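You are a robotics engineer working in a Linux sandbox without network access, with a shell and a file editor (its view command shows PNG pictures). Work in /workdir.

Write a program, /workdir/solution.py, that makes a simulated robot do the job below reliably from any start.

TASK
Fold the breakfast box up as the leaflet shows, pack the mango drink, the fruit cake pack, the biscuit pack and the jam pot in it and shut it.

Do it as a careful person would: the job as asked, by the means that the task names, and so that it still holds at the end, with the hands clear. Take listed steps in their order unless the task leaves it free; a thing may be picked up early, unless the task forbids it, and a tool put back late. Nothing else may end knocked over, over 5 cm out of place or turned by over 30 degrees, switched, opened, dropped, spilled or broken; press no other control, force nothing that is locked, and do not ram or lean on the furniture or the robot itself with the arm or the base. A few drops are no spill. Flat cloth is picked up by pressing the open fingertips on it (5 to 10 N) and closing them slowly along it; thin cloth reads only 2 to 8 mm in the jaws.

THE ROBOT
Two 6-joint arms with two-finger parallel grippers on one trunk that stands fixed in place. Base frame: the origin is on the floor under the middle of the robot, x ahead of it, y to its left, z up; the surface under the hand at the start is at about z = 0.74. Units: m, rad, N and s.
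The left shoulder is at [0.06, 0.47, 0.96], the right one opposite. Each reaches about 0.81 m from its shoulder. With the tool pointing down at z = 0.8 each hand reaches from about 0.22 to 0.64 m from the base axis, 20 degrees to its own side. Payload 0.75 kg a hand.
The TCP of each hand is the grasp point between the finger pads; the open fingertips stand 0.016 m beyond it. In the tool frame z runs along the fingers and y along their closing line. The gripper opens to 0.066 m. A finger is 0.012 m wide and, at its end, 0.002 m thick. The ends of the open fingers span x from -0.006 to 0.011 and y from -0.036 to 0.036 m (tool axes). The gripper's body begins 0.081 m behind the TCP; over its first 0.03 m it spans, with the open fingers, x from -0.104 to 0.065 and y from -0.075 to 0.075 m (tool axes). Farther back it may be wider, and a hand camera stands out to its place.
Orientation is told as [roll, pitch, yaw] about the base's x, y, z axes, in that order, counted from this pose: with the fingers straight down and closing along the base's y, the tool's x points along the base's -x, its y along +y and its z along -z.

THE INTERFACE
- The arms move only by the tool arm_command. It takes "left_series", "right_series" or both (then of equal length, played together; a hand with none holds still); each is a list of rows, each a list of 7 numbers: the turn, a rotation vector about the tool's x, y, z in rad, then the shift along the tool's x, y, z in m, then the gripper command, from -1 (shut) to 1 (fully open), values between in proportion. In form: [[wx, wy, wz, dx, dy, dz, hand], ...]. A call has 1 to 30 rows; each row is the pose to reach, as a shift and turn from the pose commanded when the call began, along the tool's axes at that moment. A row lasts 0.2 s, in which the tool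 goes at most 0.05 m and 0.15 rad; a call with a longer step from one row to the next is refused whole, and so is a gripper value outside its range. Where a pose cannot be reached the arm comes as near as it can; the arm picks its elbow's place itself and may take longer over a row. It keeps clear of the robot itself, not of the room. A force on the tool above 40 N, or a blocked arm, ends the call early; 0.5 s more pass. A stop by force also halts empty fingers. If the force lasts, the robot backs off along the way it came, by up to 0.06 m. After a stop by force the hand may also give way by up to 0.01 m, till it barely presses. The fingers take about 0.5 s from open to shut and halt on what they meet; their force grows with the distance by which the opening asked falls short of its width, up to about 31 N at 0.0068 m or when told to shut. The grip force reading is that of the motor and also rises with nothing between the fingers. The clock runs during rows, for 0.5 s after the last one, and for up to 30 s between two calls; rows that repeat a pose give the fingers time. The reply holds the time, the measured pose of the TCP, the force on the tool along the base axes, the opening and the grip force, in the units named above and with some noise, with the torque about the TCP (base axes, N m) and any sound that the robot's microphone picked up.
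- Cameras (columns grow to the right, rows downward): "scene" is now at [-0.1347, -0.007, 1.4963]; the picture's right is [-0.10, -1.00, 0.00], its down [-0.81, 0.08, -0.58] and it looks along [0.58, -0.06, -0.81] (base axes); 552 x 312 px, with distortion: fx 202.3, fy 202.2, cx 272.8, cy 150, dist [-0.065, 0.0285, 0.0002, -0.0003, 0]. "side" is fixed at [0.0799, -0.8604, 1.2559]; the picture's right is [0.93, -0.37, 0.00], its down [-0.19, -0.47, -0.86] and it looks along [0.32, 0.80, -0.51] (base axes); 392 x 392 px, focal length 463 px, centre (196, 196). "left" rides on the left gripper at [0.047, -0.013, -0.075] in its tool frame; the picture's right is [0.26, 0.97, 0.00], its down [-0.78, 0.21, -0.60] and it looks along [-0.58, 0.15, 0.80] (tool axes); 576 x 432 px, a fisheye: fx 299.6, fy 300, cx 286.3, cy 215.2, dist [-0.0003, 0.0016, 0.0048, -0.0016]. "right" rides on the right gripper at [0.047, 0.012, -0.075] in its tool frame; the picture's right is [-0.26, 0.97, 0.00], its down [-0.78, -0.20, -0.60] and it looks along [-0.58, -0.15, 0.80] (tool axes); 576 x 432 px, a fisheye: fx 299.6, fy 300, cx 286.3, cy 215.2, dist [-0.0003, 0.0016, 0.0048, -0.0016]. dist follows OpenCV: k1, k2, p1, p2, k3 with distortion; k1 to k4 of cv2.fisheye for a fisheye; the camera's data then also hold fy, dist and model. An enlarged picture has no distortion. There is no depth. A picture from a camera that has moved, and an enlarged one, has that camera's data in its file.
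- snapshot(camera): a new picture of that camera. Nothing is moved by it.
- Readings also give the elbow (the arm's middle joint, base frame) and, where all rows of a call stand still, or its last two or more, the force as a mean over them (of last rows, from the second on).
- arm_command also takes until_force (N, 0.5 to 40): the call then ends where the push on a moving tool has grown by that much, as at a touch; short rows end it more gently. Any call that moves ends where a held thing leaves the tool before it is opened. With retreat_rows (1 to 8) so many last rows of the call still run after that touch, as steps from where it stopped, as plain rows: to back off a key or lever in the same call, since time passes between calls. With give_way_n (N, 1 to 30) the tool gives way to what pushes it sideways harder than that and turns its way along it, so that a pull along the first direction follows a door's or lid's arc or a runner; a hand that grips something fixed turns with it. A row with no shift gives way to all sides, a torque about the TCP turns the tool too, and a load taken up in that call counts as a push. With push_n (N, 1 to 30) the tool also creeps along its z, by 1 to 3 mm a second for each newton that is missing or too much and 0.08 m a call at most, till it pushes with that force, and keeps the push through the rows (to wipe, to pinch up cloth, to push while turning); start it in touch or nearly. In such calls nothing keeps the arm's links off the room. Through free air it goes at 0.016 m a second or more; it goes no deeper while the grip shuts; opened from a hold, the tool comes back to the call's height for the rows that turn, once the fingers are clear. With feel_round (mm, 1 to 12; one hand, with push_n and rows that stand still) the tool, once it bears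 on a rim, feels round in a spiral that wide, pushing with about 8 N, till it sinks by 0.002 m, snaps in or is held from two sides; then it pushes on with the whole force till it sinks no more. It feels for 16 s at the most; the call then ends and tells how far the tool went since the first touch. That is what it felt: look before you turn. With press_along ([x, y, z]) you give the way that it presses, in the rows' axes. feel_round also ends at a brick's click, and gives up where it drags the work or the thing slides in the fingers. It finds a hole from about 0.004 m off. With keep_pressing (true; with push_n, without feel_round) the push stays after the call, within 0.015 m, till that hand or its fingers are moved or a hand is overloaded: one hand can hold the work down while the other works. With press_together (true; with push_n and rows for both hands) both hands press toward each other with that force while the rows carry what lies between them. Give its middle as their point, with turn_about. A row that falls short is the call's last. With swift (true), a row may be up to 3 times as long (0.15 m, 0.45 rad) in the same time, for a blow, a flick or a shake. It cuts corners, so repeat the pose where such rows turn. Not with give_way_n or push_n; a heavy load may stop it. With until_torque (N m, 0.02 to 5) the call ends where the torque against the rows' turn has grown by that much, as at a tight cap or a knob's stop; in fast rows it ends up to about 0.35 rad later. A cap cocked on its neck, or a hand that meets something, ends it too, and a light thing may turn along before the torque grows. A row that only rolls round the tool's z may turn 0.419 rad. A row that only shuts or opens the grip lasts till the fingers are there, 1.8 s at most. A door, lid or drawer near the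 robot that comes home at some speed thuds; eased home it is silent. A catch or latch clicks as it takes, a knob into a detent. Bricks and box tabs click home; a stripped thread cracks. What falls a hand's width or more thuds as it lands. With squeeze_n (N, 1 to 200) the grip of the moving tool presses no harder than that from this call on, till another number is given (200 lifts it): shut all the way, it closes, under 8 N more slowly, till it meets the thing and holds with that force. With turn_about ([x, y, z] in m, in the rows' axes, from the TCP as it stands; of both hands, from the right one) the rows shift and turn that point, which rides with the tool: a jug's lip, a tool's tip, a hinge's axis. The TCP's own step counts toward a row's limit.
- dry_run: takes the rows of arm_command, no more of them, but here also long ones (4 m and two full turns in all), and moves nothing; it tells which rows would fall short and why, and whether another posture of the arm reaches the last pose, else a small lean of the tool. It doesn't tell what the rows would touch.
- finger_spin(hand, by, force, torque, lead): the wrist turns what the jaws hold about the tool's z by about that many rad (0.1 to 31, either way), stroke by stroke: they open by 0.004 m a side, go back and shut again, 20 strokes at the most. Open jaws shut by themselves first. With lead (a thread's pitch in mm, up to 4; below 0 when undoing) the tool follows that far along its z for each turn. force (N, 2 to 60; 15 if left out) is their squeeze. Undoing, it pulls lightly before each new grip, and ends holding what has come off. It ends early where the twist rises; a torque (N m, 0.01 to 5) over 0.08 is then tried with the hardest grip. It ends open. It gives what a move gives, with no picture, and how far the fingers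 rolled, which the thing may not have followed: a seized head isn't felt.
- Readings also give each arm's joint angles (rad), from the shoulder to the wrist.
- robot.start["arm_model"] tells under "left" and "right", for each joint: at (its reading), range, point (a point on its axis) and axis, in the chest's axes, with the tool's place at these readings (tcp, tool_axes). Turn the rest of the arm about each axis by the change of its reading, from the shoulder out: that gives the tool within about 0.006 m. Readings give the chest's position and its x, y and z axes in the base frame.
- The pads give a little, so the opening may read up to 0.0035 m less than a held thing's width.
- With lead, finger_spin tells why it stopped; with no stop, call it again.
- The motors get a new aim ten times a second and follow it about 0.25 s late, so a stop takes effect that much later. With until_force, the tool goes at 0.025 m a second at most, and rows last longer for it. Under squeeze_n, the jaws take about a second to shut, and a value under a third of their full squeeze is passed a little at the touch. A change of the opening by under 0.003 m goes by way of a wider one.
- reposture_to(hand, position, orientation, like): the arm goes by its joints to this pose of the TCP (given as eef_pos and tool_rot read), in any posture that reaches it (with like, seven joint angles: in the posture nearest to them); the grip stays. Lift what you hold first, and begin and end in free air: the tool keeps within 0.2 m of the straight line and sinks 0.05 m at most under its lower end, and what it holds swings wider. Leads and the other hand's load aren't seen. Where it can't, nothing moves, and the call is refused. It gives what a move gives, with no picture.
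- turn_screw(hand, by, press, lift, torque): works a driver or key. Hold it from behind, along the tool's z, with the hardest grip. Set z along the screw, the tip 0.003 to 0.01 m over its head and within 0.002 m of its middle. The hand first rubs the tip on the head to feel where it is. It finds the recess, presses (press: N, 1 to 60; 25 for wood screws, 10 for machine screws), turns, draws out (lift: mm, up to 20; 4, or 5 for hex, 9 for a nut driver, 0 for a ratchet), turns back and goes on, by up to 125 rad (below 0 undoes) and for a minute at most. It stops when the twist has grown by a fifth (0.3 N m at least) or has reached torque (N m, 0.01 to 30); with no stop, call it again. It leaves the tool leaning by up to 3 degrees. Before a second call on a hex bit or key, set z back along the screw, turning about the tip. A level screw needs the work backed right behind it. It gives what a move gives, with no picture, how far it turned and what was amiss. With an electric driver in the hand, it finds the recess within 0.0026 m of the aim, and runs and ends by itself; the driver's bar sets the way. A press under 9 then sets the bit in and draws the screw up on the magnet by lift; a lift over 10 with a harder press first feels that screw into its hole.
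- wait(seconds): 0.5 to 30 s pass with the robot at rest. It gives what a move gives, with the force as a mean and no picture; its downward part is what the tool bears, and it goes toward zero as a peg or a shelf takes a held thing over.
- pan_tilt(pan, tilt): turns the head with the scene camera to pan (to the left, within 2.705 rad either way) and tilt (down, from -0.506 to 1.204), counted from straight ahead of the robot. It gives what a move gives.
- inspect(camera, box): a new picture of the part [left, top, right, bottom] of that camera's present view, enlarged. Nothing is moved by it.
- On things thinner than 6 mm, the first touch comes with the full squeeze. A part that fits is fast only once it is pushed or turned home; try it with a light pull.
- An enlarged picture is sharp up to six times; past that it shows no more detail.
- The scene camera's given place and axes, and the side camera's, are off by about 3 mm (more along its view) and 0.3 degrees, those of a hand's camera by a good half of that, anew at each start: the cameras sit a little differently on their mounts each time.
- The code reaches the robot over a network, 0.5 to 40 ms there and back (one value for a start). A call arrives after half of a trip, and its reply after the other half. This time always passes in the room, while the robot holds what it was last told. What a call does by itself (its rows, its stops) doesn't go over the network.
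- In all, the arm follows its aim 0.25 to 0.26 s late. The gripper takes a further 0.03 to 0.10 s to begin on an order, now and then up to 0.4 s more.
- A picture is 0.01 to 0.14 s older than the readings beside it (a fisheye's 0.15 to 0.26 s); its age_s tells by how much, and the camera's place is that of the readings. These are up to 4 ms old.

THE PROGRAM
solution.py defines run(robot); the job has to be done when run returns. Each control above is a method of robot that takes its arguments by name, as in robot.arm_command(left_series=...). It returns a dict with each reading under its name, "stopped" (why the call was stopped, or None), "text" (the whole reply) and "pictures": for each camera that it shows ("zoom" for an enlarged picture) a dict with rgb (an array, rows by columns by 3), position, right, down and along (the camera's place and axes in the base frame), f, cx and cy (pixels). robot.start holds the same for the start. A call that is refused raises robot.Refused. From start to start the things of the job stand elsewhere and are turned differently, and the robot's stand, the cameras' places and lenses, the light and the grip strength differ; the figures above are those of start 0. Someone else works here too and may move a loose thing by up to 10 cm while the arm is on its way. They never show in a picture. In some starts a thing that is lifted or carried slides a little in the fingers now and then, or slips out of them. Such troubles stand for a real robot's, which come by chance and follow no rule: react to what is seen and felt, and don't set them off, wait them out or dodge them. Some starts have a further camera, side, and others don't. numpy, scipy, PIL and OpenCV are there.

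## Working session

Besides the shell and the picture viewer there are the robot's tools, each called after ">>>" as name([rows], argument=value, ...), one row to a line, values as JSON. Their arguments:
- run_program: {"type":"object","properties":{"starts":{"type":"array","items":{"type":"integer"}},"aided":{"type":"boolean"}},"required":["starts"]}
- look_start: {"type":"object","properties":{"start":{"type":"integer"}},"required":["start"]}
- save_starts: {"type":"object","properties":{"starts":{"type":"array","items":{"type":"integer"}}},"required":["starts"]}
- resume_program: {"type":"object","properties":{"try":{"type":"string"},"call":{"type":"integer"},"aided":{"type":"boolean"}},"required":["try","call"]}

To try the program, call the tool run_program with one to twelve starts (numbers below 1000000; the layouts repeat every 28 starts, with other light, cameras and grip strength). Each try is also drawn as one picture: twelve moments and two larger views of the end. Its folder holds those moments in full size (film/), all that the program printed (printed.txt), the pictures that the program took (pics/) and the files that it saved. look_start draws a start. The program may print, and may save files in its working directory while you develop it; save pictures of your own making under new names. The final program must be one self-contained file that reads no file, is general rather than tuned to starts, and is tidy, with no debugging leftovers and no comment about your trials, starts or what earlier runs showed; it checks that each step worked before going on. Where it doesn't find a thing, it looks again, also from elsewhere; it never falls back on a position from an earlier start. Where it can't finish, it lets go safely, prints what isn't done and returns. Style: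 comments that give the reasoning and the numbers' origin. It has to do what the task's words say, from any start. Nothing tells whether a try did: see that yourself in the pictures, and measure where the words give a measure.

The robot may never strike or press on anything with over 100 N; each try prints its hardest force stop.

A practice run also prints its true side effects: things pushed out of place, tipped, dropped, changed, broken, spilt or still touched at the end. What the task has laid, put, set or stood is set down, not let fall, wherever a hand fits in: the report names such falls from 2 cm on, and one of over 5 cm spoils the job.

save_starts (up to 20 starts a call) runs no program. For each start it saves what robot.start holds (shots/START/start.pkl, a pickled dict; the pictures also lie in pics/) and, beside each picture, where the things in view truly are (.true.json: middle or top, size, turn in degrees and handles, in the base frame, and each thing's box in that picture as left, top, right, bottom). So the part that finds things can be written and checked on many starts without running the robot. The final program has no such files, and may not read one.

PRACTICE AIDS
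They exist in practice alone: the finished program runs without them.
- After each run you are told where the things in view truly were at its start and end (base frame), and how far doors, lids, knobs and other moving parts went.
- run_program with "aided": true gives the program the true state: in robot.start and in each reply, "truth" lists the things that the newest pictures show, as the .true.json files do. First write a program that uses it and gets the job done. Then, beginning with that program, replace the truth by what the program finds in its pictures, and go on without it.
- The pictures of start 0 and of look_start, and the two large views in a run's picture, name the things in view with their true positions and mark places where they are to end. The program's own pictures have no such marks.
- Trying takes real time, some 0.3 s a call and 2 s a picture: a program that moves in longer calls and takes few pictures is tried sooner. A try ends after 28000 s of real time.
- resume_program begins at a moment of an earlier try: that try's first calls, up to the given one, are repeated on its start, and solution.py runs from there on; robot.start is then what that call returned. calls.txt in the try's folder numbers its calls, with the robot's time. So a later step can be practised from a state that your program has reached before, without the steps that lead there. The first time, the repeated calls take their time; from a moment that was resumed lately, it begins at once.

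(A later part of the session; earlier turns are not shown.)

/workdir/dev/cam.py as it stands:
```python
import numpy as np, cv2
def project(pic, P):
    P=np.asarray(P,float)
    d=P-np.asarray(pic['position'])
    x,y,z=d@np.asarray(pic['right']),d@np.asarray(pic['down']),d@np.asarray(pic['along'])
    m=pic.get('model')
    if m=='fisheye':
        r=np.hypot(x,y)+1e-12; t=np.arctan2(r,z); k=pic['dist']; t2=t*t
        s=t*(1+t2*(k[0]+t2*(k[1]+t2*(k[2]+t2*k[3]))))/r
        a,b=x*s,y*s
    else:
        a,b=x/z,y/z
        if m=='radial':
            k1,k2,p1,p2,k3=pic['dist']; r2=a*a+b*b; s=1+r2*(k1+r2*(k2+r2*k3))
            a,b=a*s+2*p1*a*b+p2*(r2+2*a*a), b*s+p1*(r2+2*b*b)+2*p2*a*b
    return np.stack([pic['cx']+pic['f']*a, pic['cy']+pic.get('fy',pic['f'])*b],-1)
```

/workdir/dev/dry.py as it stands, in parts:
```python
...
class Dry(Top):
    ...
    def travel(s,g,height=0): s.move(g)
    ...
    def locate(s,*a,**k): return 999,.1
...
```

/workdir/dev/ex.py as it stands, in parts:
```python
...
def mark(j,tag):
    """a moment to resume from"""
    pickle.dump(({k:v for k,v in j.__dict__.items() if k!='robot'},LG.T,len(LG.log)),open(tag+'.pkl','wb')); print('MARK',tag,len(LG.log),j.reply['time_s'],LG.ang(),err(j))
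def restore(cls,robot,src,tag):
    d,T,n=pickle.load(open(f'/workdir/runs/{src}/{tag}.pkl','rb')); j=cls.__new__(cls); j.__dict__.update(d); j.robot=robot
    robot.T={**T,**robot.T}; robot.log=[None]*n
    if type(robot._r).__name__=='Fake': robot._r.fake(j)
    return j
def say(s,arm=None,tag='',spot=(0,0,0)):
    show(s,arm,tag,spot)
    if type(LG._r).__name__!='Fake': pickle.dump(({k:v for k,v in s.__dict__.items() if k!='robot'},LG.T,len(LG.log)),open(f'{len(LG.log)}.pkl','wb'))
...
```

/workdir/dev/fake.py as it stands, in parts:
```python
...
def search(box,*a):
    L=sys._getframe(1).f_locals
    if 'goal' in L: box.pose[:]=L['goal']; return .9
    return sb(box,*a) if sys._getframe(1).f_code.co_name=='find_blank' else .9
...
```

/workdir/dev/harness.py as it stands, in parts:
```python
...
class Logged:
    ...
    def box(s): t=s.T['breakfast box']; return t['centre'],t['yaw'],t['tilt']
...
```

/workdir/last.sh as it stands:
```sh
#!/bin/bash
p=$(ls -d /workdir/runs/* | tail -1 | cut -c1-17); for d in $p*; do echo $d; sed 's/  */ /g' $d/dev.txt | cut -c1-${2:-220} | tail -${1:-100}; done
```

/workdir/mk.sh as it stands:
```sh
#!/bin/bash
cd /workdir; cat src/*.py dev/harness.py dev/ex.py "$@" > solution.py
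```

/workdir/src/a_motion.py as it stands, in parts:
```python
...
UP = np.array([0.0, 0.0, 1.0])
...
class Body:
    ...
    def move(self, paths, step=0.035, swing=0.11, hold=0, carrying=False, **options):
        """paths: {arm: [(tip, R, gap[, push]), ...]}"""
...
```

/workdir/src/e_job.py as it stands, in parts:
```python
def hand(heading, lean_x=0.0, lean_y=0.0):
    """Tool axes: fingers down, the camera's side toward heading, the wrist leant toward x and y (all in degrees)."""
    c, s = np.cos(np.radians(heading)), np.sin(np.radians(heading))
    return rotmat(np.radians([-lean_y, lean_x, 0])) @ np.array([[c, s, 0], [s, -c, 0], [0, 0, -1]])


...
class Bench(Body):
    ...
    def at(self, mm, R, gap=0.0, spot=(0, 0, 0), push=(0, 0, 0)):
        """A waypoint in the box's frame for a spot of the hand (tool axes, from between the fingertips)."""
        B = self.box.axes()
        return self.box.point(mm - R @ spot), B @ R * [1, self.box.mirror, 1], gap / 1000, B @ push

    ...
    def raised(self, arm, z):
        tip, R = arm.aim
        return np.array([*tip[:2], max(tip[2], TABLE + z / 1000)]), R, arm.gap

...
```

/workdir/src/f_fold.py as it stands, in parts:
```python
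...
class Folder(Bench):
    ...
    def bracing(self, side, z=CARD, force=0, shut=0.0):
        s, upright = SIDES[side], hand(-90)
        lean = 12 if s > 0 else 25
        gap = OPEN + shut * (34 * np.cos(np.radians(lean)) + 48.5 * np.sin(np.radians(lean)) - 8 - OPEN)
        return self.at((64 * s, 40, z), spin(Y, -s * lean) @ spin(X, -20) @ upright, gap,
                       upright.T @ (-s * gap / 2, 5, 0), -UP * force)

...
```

>>> resume_program(try="029_start7", call=117, aided=true)

```text
start 7: the program ran to its end; ended at 284 s after 33 calls; force stops 0; side effects: hk box is still touched; hk box left side is still touched; picture: runs/039_start7/film.png
truly, at the start (base frame, m): breakfast box middle [0.462, 0.07, 0.741], turned -175.0 degrees; mango drink middle [0.319, 0.318, 0.756], turned 78.0 degrees; breakfast box inside top [0.462, 0.068, 0.743], turned -175.0 degrees; fruit cake pack middle [0.329, 0.442, 0.756], turned -48.0 degrees; biscuit pack middle [0.327, -0.371, 0.753], turned -134.0 degrees; jam pot middle [0.445, -0.479, 0.757], turned 174.0 degrees; breakfast box inner wall middle [0.446, 0.244, 0.741], turned to -0.0 degrees (shut 90.0, open 0.0); breakfast box wall top middle [0.448, 0.215, 0.741], turned to -0.0 degrees (shut 90.0, open 0.0); breakfast box front wall middle [0.451, 0.187, 0.741], turned to -0.0 degrees (shut 90.0, open 0.0); breakfast box right lid wing middle [0.373, -0.172, 0.741], turned to 0.0 degrees (shut 90.0, open 0.0); breakfast box right back ear middle [0.352, -0.058, 0.741], turned to 0.0 degrees (shut 90.0, open 0.0); breakfast box right front ear middle [0.329, 0.175, 0.741], turned to -0.0 degrees (shut 90.0, open 0.0); breakfast box left front ear middle [0.572, 0.198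, 0.741], turned to -0.0 degrees (shut 90.0, open 0.0); breakfast box lid middle [0.484, -0.158, 0.741], turned to 0.0 degrees (shut 90.0, open 0.0); breakfast box back wall middle [0.473, -0.047, 0.741], turned to -0.0 degrees (shut 90.0, open 0.0); breakfast box right side middle [0.341, 0.058, 0.741], turned to 0.0 degrees (shut 90.0, open 0.0)
truly, at the end (base frame, m): breakfast box middle [0.432, 0.013, 0.741], turned 179.0 degrees; mango drink middle [0.319, 0.318, 0.756], turned 78.0 degrees; breakfast box inside top [0.432, 0.012, 0.743], turned 179.0 degrees; fruit cake pack middle [0.329, 0.442, 0.756], turned -48.0 degrees; biscuit pack middle [0.327, -0.371, 0.753], turned -134.0 degrees; jam pot middle [0.445, -0.479, 0.757], turned 174.0 degrees; breakfast box left side middle [0.529, 0.013, 0.767], turned to 90.2 degrees (shut 90.0, open 0.0); breakfast box left back ear middle [0.499, -0.074, 0.767], turned to 92.3 degrees (shut 90.0, open 0.0); breakfast box wall top middle [0.433, 0.102, 0.794], turned to 69.6 degrees (shut 90.0, open 0.0); breakfast box inner wall middle [0.433, 0.098, 0.77], turned to 108.8 degrees (shut 90.0, open 0.0); breakfast box front wall middle [0.433, 0.105, 0.767], turned to 89.8 degrees (shut 90.0, open 0.0); breakfast box left front ear middle [0.5, 0.101, 0.767], turned to 89.6 degrees (shut 90.0, open 0.0); breakfast box right front ear middle [0.365, 0.102, 0.768], turned to 89.6 degrees (shut 90.0, open 0.0); breakfast box back wall middle [0.431, -0.104, 0.742], turned to 0.1 degrees (shut 90.0, open 0.0); breakfast box right side middle [0.335, 0.014, 0.767], turned to 88.3 degrees (shut 90.0, open 0.0); breakfast box right back ear middle [0.363, -0.074, 0.768], turned to 91.1 degrees (shut 90.0, open 0.0)
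truly, parts that move: breakfast box inner wall turns from 90 (shut) to 0 (open) degrees: -0 at the start, -1.3 to 109.4 on the way, 108.8 at the end; breakfast box wall top turns from 90 (shut) to 0 (open) degrees: -0 at the start, -0.1 to 98.5 on the way, 69.6 at the end; breakfast box front wall turns from 90 (shut) to 0 (open) degrees: -0 at the start, -0 to 90.6 on the way, 89.8 at the end; breakfast box right lid wing turns from 90 (shut) to 0 (open) degrees: 0 at the start, 0 to 0 on the way, 0 at the end; breakfast box right back ear turns from 90 (shut) to 0 (open) degrees: 0 at the start, 0 to 91.4 on the way, 91.1 at the end; breakfast box right front ear turns from 90 (shut) to 0 (open) degrees: -0 at the start, -0 to 109.1 on the way, 89.6 at the end; breakfast box left front ear turns from 90 (shut) to 0 (open) degrees: -0 at the start, -0 to 92.7 on the way, 89.6 at the end; breakfast box lid turns from 90 (shut) to 0 (open) degrees: 0 at the start, -0.1 to 0 on the way, -0.1 at the end
```

```bash
cd /workdir && ./last.sh 40 160 | grep -v '^hooked\|^arc\|^up\|^braced\|left the tool'
```

```text
/workdir/runs/039_start7
clamped 134 250.5 l [ 0.4 -106.3 51.6] F [-7. 3. 1.] 2.4 front=69.4 top=4.7 inner=1.4 sideR=77.8 sideL=89.7 earFR=86.9 earFL=88.3 err[5.5 4.4 0.1]
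bent 136 256.5 l [ 1. -136.2 17.3] F [ 6. -4. 4.] 2.4 front=14.6 top=89.4 inner=6.7 sideR=77.8 sideL=89.7 earFR=86.8 earFL=83.7 err[ 6.1 4.4 -0.1]
back 137 259.6 l [ -0.7 -101.3 50.9] F [ 6. -7. 3.] 20.1 front=63.6 top=40.6 inner=-1.3 sideR=77.8 sideL=89.6 earFR=86.8 earFL=87.9 err[6.3 4.4 0.1]
MARK bent 138 261.9 front=35.9 top=42.4 sideR=77.8 sideL=89.6 earFR=86.8 earFL=85.5 err[6.3 4.4 0.1]
backed 141 267.9 l [ -0.4 -90.6 44.7] F [ 7. -11. 4.] 42.5 front=90.5 top=51.8 inner=1.8 sideR=77.9 sideL=89.7 earFR=101.3 earFL=90.7 err[5.2 1.6 0.1]
(95, 6) 142 269.6 l [ -0.4 -69.6 39.7] F [ 5. -11. 7.] 50.0 front=90.6 top=83.4 inner=7.8 sideR=88.6 sideL=89.6 earFR=109.1 earFL=92.3 err[5.2 1.6 0.1]
(72, 0) 143 271.2 l [ 0.2 -69.9 52. ] F [-7. -1. -5.] 50.7 front=90.5 top=67.3 inner=4.5 sideR=83.9 sideL=89.6 earFR=101.2 earFL=92.0 err[ 5.6 2.2 -0.2]
117 144 273.6 l [ 5.1 -47.8 36.5] F [-3. -1. 6.] 45.6 front=90.6 top=96.7 inner=18.2 sideR=91.0 sideL=90.4 earFR=92.7 earFL=92.7 err[ 5.4 3.4 -0.5]
134 145 275.8 l [ 5.2 -52.7 24.8] F [ 5. -7. 6.] 36.7 front=90.5 top=98.5 inner=35.7 sideR=91.0 sideL=90.4 earFR=91.7 earFL=91.4 err[ 5.6 4. -0.8]
rolled 146 278.1 l [ 0.9 -62.5 15.5] F [ 11. -18. 0.] 25.8 front=90.5 top=97.2 inner=59.8 sideR=90.9 sideL=90.4 earFR=91.3 earFL=91.0 err[ 2.6 6.4 -0.7]
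pinched 147 280.1 l [ 0.8 -80.1 20.1] F [-2. 4. -3.] 15.0 front=90.5 top=71.5 inner=99.5 sideR=88.2 sideL=90.2 earFR=91.3 earFL=90.8 err[ 2.4 6. -0.4]
pinched 148 282.1 l [ 0.6 -83.2 19.7] F [-5. 8. -2.] 8.5 front=89.9 top=70.7 inner=109.4 sideR=88.3 sideL=90.2 earFR=89.6 earFL=89.6 err[ 2.6 5.6 -0.4]
MARK roll 150 283.5 front=89.8 top=69.6 inner=108.8 sideR=88.3 sideL=90.2 earFR=89.6 earFL=89.6 err[ 2.6 5.6 -0.3]
```

```bash
cd /workdir && grep '!!' runs/039_start7/dev.txt; python3 - <<'E'
import pickle
_,log=pickle.load(open('runs/039_start7/log.pkl','rb'))
for k in range(145,150):
    r=log[k][2]; print(k+1,[l for l in r['text'].split('\n') if not l.startswith(('left','right','chest','head','time'))][:4])
E
ls runs/039_start7/pics | tail -2; ls runs/039_start7/film
```

```text
146 []
147 []
148 []
149 []
150 ['3.79 times; it has an f, cx and cy of its own']
184_zoom.json
184_zoom.png
00_221s.png
01_221s.png
02_233s.png
03_233s.png
04_247s.png
05_247s.png
06_262s.png
07_262s.png
08_276s.png
09_276s.png
10_284s.png
11_284s.png
```

View /workdir/runs/039_start7/film.png

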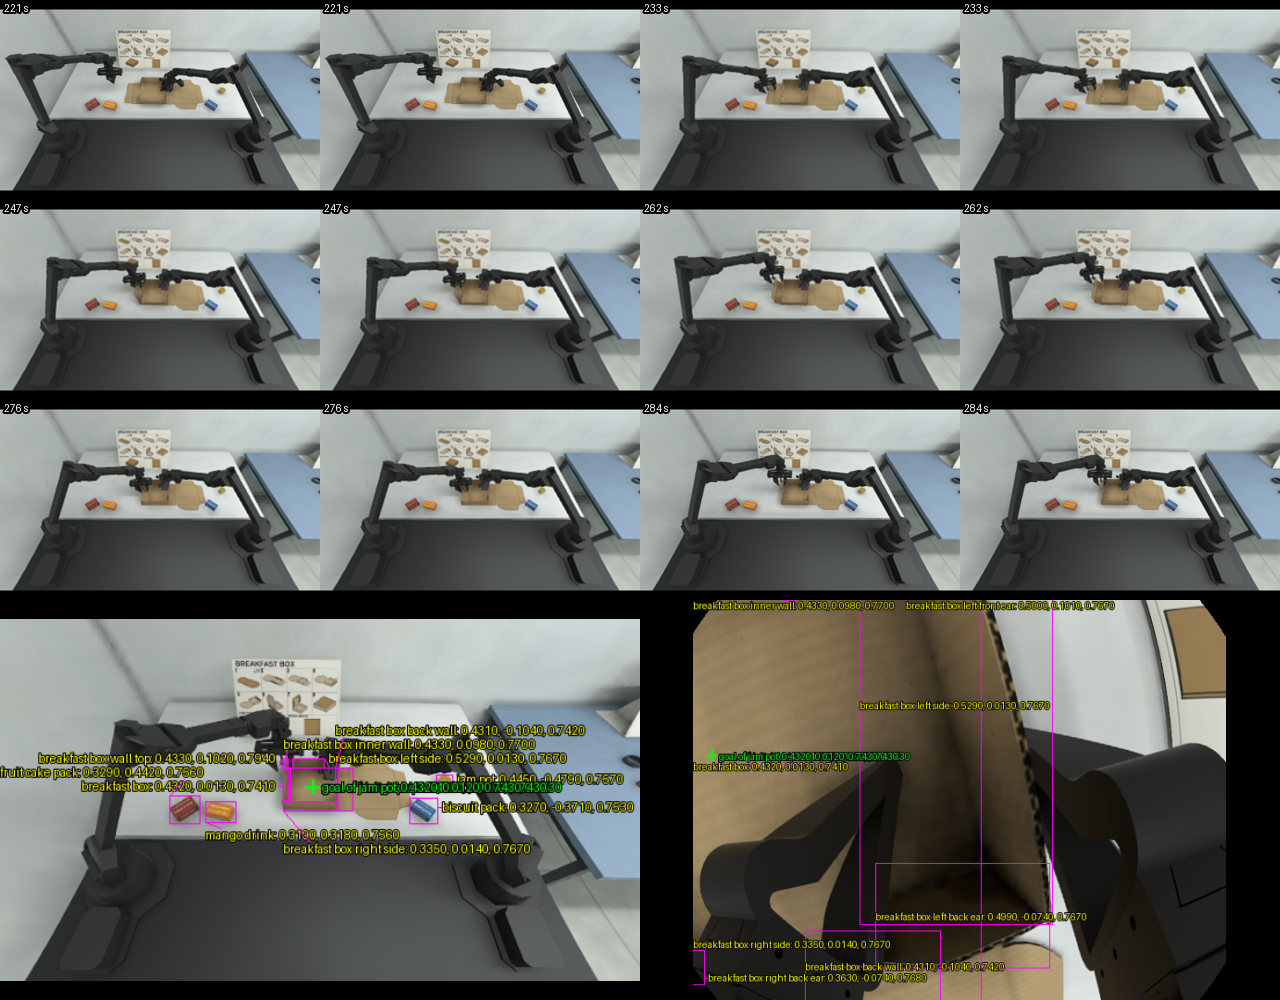

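```bash
cd /workdir
cat > dev/e12.py <<'E'
def experiment(robot):
    j=restore(Folder,robot,'039_start7','roll'); a=j.fore
    j.move({j.rear:[j.bracing('far',6,0,1)]+[j.bracing('far',6)]*2+[j.bracing('far',90)]}); j.say(a,'free')
    j.box.angles.update(front=90,top=80,inner=100); j.box.angles['near side']=89
    j.travel({a:[j.at((0,-88,90),hand(-90),40)], j.rear:[j.at((0,260,100),hand(0))]}); j.locate(a)
    for f in (0,12,20,28):
        j.move({a:[j.at((0,-88,55),hand(-90),40,push=-f*UP)]},hold=4); j.say(a,f)
    j.move({a:[j.raised(a,90)]}); mark(j,'home')
E
./mk.sh dev/e12.py; CL=14 python3 dev/fake.py 7
```

```text
7 | sim time | 297.2 | lines | 6
```

>>> resume_program(try="039_start7", call=150, aided=true)

```text
start 7: the program ran to its end; ended at 299 s after 9 calls; force stops 0; side effects: none; picture: runs/040_start7/film.png
truly, at the start (base frame, m): breakfast box middle [0.462, 0.07, 0.741], turned -175.0 degrees; mango drink middle [0.319, 0.318, 0.756], turned 78.0 degrees; breakfast box inside top [0.462, 0.068, 0.743], turned -175.0 degrees; fruit cake pack middle [0.329, 0.442, 0.756], turned -48.0 degrees; biscuit pack middle [0.327, -0.371, 0.753], turned -134.0 degrees; jam pot middle [0.445, -0.479, 0.757], turned 174.0 degrees; breakfast box inner wall middle [0.446, 0.244, 0.741], turned to -0.0 degrees (shut 90.0, open 0.0); breakfast box wall top middle [0.448, 0.215, 0.741], turned to -0.0 degrees (shut 90.0, open 0.0); breakfast box front wall middle [0.451, 0.187, 0.741], turned to -0.0 degrees (shut 90.0, open 0.0); breakfast box right lid wing middle [0.373, -0.172, 0.741], turned to 0.0 degrees (shut 90.0, open 0.0); breakfast box right back ear middle [0.352, -0.058, 0.741], turned to 0.0 degrees (shut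 90.0, open 0.0); breakfast box right front ear middle [0.329, 0.175, 0.741], turned to -0.0 degrees (shut 90.0, open 0.0); breakfast box left front ear middle [0.572, 0.198, 0.741], turned to -0.0 degrees (shut 90.0, open 0.0); breakfast box lid middle [0.484, -0.158, 0.741], turned to 0.0 degrees (shut 90.0, open 0.0); breakfast box back wall middle [0.473, -0.047, 0.741], turned to -0.0 degrees (shut 90.0, open 0.0); breakfast box right side middle [0.341, 0.058, 0.741], turned to 0.0 degrees (shut 90.0, open 0.0)
truly, at the end (base frame, m): breakfast box middle [0.418, 0.016, 0.742], turned -179.0 degrees; mango drink middle [0.319, 0.318, 0.756], turned 78.0 degrees; breakfast box inside top [0.418, 0.015, 0.743], turned -179.0 degrees; fruit cake pack middle [0.329, 0.442, 0.756], turned -48.0 degrees; biscuit pack middle [0.324, -0.374, 0.753], turned -134.0 degrees; jam pot middle [0.445, -0.479, 0.757], turned 174.0 degrees; breakfast box wall top middle [0.416, 0.105, 0.794], turned to 70.0 degrees (shut 90.0, open 0.0); breakfast box inner wall middle [0.416, 0.101, 0.77], turned to 108.0 degrees (shut 90.0, open 0.0); breakfast box front wall middle [0.416, 0.108, 0.767], turned to 89.7 degrees (shut 90.0, open 0.0); breakfast box left front ear middle [0.484, 0.106, 0.768], turned to 89.6 degrees (shut 90.0, open 0.0); breakfast box right front ear middle [0.348, 0.104, 0.768], turned to 89.6 degrees (shut 90.0, open 0.0); breakfast box lid middle [0.423, -0.213, 0.741], turned to 0.1 degrees (shut 90.0, open 0.0); breakfast box lid flap middle [0.425, -0.32, 0.742], turned to 0.0 degrees (shut 90.0, open 0.0); breakfast box left side middle [0.515, 0.018, 0.767], turned to 89.0 degrees (shut 90.0, open 0.0); breakfast box right side middle [0.321, 0.015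, 0.767], turned to 88.3 degrees (shut 90.0, open 0.0); breakfast box left lid wing middle [0.535, -0.214, 0.742], turned to 0.2 degrees (shut 90.0, open 0.0)
truly, parts that move: breakfast box inner wall turns from 90 (shut) to 0 (open) degrees: -0 at the start, -1.3 to 109.4 on the way, 108 at the end; breakfast box wall top turns from 90 (shut) to 0 (open) degrees: -0 at the start, -0.1 to 98.5 on the way, 70 at the end; breakfast box front wall turns from 90 (shut) to 0 (open) degrees: -0 at the start, -0 to 90.6 on the way, 89.7 at the end; breakfast box right lid wing turns from 90 (shut) to 0 (open) degrees: 0 at the start, 0 to 0 on the way, 0 at the end; breakfast box right back ear turns from 90 (shut) to 0 (open) degrees: 0 at the start, 0 to 91.4 on the way, 91.1 at the end; breakfast box right front ear turns from 90 (shut) to 0 (open) degrees: -0 at the start, -0 to 109.1 on the way, 89.6 at the end; breakfast box left front ear turns from 90 (shut) to 0 (open) degrees: -0 at the start, -0 to 92.7 on the way, 89.6 at the end; breakfast box lid turns from 90 (shut) to 0 (open) degrees: 0 at the start, -0.1 to 0.1 on the way, 0.1 at the end
```

```bash
cd /workdir && ./last.sh 40 200
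```

```text
/workdir/runs/040_start7
free 151 286.0 l [ -1.1 -88.1 92.4] F [-0. 0. -4.] 30.6 front=89.8 top=69.6 inner=108.7 sideR=88.3 sideL=90.1 earBR=91.1 earBL=92.3 earFR=89.6 earFL=89.6 err[12.4 7.8 -1.3]
0 155 292.5 l [ 0. -87.7 55.6] F [-3. 0. 8.] 39.4 front=89.8 top=69.8 inner=108.6 sideR=88.3 sideL=90.0 earBR=91.1? earBL=92.3? earFR=89.6 earFL=89.6 err[3.8 1.8 0.2]
12 156 294.2 l [ -0. -87.6 55.6] F [-5. 4. 20.] 39.4 front=89.8 top=70.0 inner=108.2 sideR=88.3 sideL=89.5 earBR=91.1? earBL=92.3? earFR=89.6 earFL=89.6 err[3.8 1.8 0.2]
20 157 295.8 l [ 0. -87.8 55.6] F [-7. 6. 28.] 39.1 front=89.7 top=70.2 inner=107.9 sideR=88.3 sideL=89.3 earBR=91.1? earBL=92.3? earFR=89.6 earFL=89.6 err[3.8 1.8 0.2]
28 158 297.4 l [ 0.1 -88. 55.6] F [-5. 4. 32.] 39.1 front=89.7 top=70.4 inner=107.7 sideR=88.3 sideL=89.1 earBR=91.1? earBL=92.3? earFR=89.6 earFL=89.6 err[4. 1.8 0. ]
MARK home 159 298.7 front=89.7 top=70.0 inner=108.0 sideR=88.3 sideL=89.0 earBR=91.1? earBL=92.3? earFR=89.6 earFL=89.6 err[ 8.6 -3.4 -0.2]
```

```bash
cd /workdir && python3 - <<'E'
import pickle,glob,re
for f in sorted(glob.glob('runs/03[3-9]*/log.pkl')+glob.glob('runs/04*/log.pkl')):
    _,log=pickle.load(open(f,'rb'))
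    for k,e in enumerate(log):
        if e and re.search('sound|click|heard|thud',e[2]['text']): print(f,k+1,e[2]['text'][-200:])
_,log=pickle.load(open('runs/040_start7/log.pkl','rb'))
for t in log[-1][2]['truth']:
    if t['name'] in('breakfast box','breakfast box inner wall','breakfast box wall top','breakfast box front wall','breakfast box right front ear'): print({k:v for k,v in t.items() if k!='box'})
E
ls runs/040_start7/pics runs/029_start7/pics | head -40 | tr '\n' ' '; cat dev/top.py
```

```text
{'name': 'breakfast box', 'centre': [0.418, 0.016, 0.742], 'size': [0.193, 0.183, 0.003], 'yaw': -179.0, 'tilt': 0, 'foot_top_z': [0.74, 0.743]}
{'name': 'breakfast box wall top', 'centre': [0.416, 0.105, 0.794], 'moves': 'turns', 'axis': [1.0, 0.02, 0.0], 'pivot': [0.416, 0.108, 0.792], 'now': 70.0, 'shut_open': [90.0, 0.0]}
{'name': 'breakfast box inner wall', 'centre': [0.416, 0.101, 0.77], 'handles': [[0.416, 0.1, 0.753]], 'moves': 'turns', 'axis': [1.0, 0.02, 0.0], 'pivot': [0.416, 0.102, 0.795], 'now': 108.0, 'shut_open': [90.0, 0.0]}
{'name': 'breakfast box front wall', 'centre': [0.416, 0.108, 0.767], 'moves': 'turns', 'axis': [1.0, 0.02, 0.0], 'pivot': [0.416, 0.108, 0.741], 'now': 89.7, 'shut_open': [90.0, 0.0]}
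{'name': 'breakfast box right front ear', 'centre': [0.348, 0.104, 0.768], 'handles': [[0.371, 0.104, 0.764]], 'moves': 'turns', 'axis': [0.03, 0.0, -1.0], 'pivot': [0.319, 0.103, 0.768], 'now': 89.6, 'shut_open': [90.0, 0.0]}
runs/029_start7/pics: 000_left.json 000_left.png 000_right.json 000_right.png 000_scene.json 000_scene.png 000_side.json 000_side.png 005_scene.json 005_scene.png 006_zoom.json 006_zoom.png 008_left.json 008_left.png 009_right.json 009_right.png 012_left.json 012_left.png 013_right.json 013_right.png 015_left.json 015_left.png 016_right.json 016_right.png 019_left.json 019_left.png 020_right.json 020_right.png 022_left.json 022_left.png 023_right.json 023_right.png 024_zoom.json 024_zoom.png 031_scene.json 031_scene.png 032_zoom.json 032_zoom.png 036_scene.json import sys; sys.path.insert(0,'dev')
from cam import *; import pickle
ims=[]
Y,X=np.meshgrid(np.arange(.66,-.66,-.003),np.arange(.80,.10,-.003))
for s in range(28):
    p=pickle.load(open(f'shots/{s}/start.pkl','rb'))['pictures']['scene']
    uv=project(p,np.stack([X,Y,X*0+.74],-1)).astype(np.float32)
    im=cv2.remap(p['rgb'],uv[...,0],uv[...,1],cv2.INTER_CUBIC)
    for x in (.2,.3,.4,.5,.6,.7): cv2.line(im,(215,int((.8-x)/.003)),(225,int((.8-x)/.003)),(255,0,0),1)
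    cv2.putText(im,str(s),(5,20),0,.6,(255,0,0),2); ims.append(im)
    print(s,p['position'],p['f'],p['rgb'].shape,end='; ')
cv2.imwrite('pics/g.png',np.vstack([np.hstack(ims[k:k+4]) for k in range(0,28,4)])[...,::-1])
```

```bash
cd /workdir && ls -la . src dev && wc -l src/*
```

```text
.:
total 96
drwxr-xr-x  8 agent agent  4096 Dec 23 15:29 .
drwxr-xr-x 22 root  root   4096 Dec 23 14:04 ..
drwxr-xr-x  2 agent agent  4096 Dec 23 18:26 dev
-rwxr-xr-x  1 agent agent   160 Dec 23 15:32 last.sh
-rwxr-xr-x  1 agent agent    82 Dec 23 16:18 mk.sh
drwxr-xr-x  2 agent agent  4096 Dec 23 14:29 pics
drwxr-xr-x 57 agent agent  4096 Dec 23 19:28 runs
drwxr-xr-x 30 agent agent  4096 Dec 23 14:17 shots
-rw-r--r--  1 agent agent 45772 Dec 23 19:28 solution.py
drwxr-xr-x  2 agent agent  4096 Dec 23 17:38 src
drwxr-xr-x  3 agent agent  4096 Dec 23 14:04 start0

dev:
total 284
drwxr-xr-x 2 agent agent  4096 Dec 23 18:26 .
drwxr-xr-x 8 agent agent  4096 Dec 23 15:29 ..
-rw-r--r-- 1 agent agent  2094 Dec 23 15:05 a10.py
-rw-r--r-- 1 agent agent   979 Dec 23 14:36 a2.py
-rw-r--r-- 1 agent agent   964 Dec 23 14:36 a3.py
-rw-r--r-- 1 agent agent   984 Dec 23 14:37 a4.py
-rw-r--r-- 1 agent agent  1112 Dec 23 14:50 a5.py
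-rw-r--r-- 1 agent agent  1366 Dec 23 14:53 a6.py
-rw-r--r-- 1 agent agent  1405 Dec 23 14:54 a7.py
-rw-r--r-- 1 agent agent  4049 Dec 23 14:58 a8.py
-rw-r--r-- 1 agent agent  1615 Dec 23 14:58 a9.py
-rw-r--r-- 1 agent agent  1837 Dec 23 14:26 base0.py
-rw-r--r-- 1 agent agent  1492 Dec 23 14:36 box.py
-rw-r--r-- 1 agent agent 53483 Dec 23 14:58 cal.pkl
-rw-r--r-- 1 agent agent   675 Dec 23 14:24 cam.py
-rw-r--r-- 1 agent agent  2340 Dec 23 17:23 clear.py
-rw-r--r-- 1 agent agent   631 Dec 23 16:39 d1.py
-rw-r--r-- 1 agent agent  2195 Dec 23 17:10 dry.py
-rw-r--r-- 1 agent agent  1063 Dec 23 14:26 e1.py
-rw-r--r-- 1 agent agent   803 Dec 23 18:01 e10.py
-rw-r--r-- 1 agent agent  2034 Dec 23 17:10 e11.py
-rw-r--r-- 1 agent agent   527 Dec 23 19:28 e12.py
-rw-r--r-- 1 agent agent  1593 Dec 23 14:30 e2.py
-rw-r--r-- 1 agent agent  2086 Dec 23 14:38 e3.py
-rw-r--r-- 1 agent agent  2223 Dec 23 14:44 e4.py
-rw-r--r-- 1 agent agent  2345 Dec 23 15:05 e5.py
-rw-r--r-- 1 agent agent  1417 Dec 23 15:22 e6.py
-rw-r--r-- 1 agent agent  1756 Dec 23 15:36 e7.py
-rw-r--r-- 1 agent agent  1756 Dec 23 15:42 e7_walk.py
-rw-r--r-- 1 agent agent  1065 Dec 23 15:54 e8.py
-rw-r--r-- 1 agent agent  1625 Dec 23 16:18 e9.py
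-rw-r--r-- 1 agent agent  2053 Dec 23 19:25 ex.py
-rw-r--r-- 1 agent agent 10008 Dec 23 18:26 f_fold_clamp.txt
-rw-r--r-- 1 agent agent  3058 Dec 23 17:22 fake.py
-rw-r--r-- 1 agent agent  2391 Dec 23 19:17 harness.py
-rw-r--r-- 1 agent agent  1290 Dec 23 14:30 kin.py
-rw-r--r-- 1 agent agent 49148 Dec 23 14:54 lag.pkl
-rw-r--r-- 1 agent agent   829 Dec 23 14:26 piv.py
-rw-r--r-- 1 agent agent   965 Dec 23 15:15 sheet.py
-rw-r--r-- 1 agent agent   620 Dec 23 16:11 t1.py
-rw-r--r-- 1 agent agent  1688 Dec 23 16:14 t2.py
-rw-r--r-- 1 agent agent   972 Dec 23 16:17 t3.py
-rw-r--r-- 1 agent agent  1783 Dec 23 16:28 t4.py
-rw-r--r-- 1 agent agent  2005 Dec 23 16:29 t5.py
-rw-r--r-- 1 agent agent   690 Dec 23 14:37 top.py

src:
total 56
drwxr-xr-x 2 agent agent  4096 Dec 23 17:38 .
drwxr-xr-x 8 agent agent  4096 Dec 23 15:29 ..
-rw-r--r-- 1 agent agent  8698 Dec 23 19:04 a_motion.py
-rw-r--r-- 1 agent agent  3526 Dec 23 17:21 b_box.py
-rw-r--r-- 1 agent agent  7581 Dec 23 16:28 c_sight.py
-rw-r--r-- 1 agent agent  3634 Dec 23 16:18 d_items.py
-rw-r--r-- 1 agent agent  5477 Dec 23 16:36 e_job.py
-rw-r--r-- 1 agent agent 11885 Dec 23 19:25 f_fold.py
  205 src/a_motion.py
   84 src/b_box.py
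  158 src/c_sight.py
   81 src/d_items.py
  120 src/e_job.py
  235 src/f_fold.py
  883 total
```

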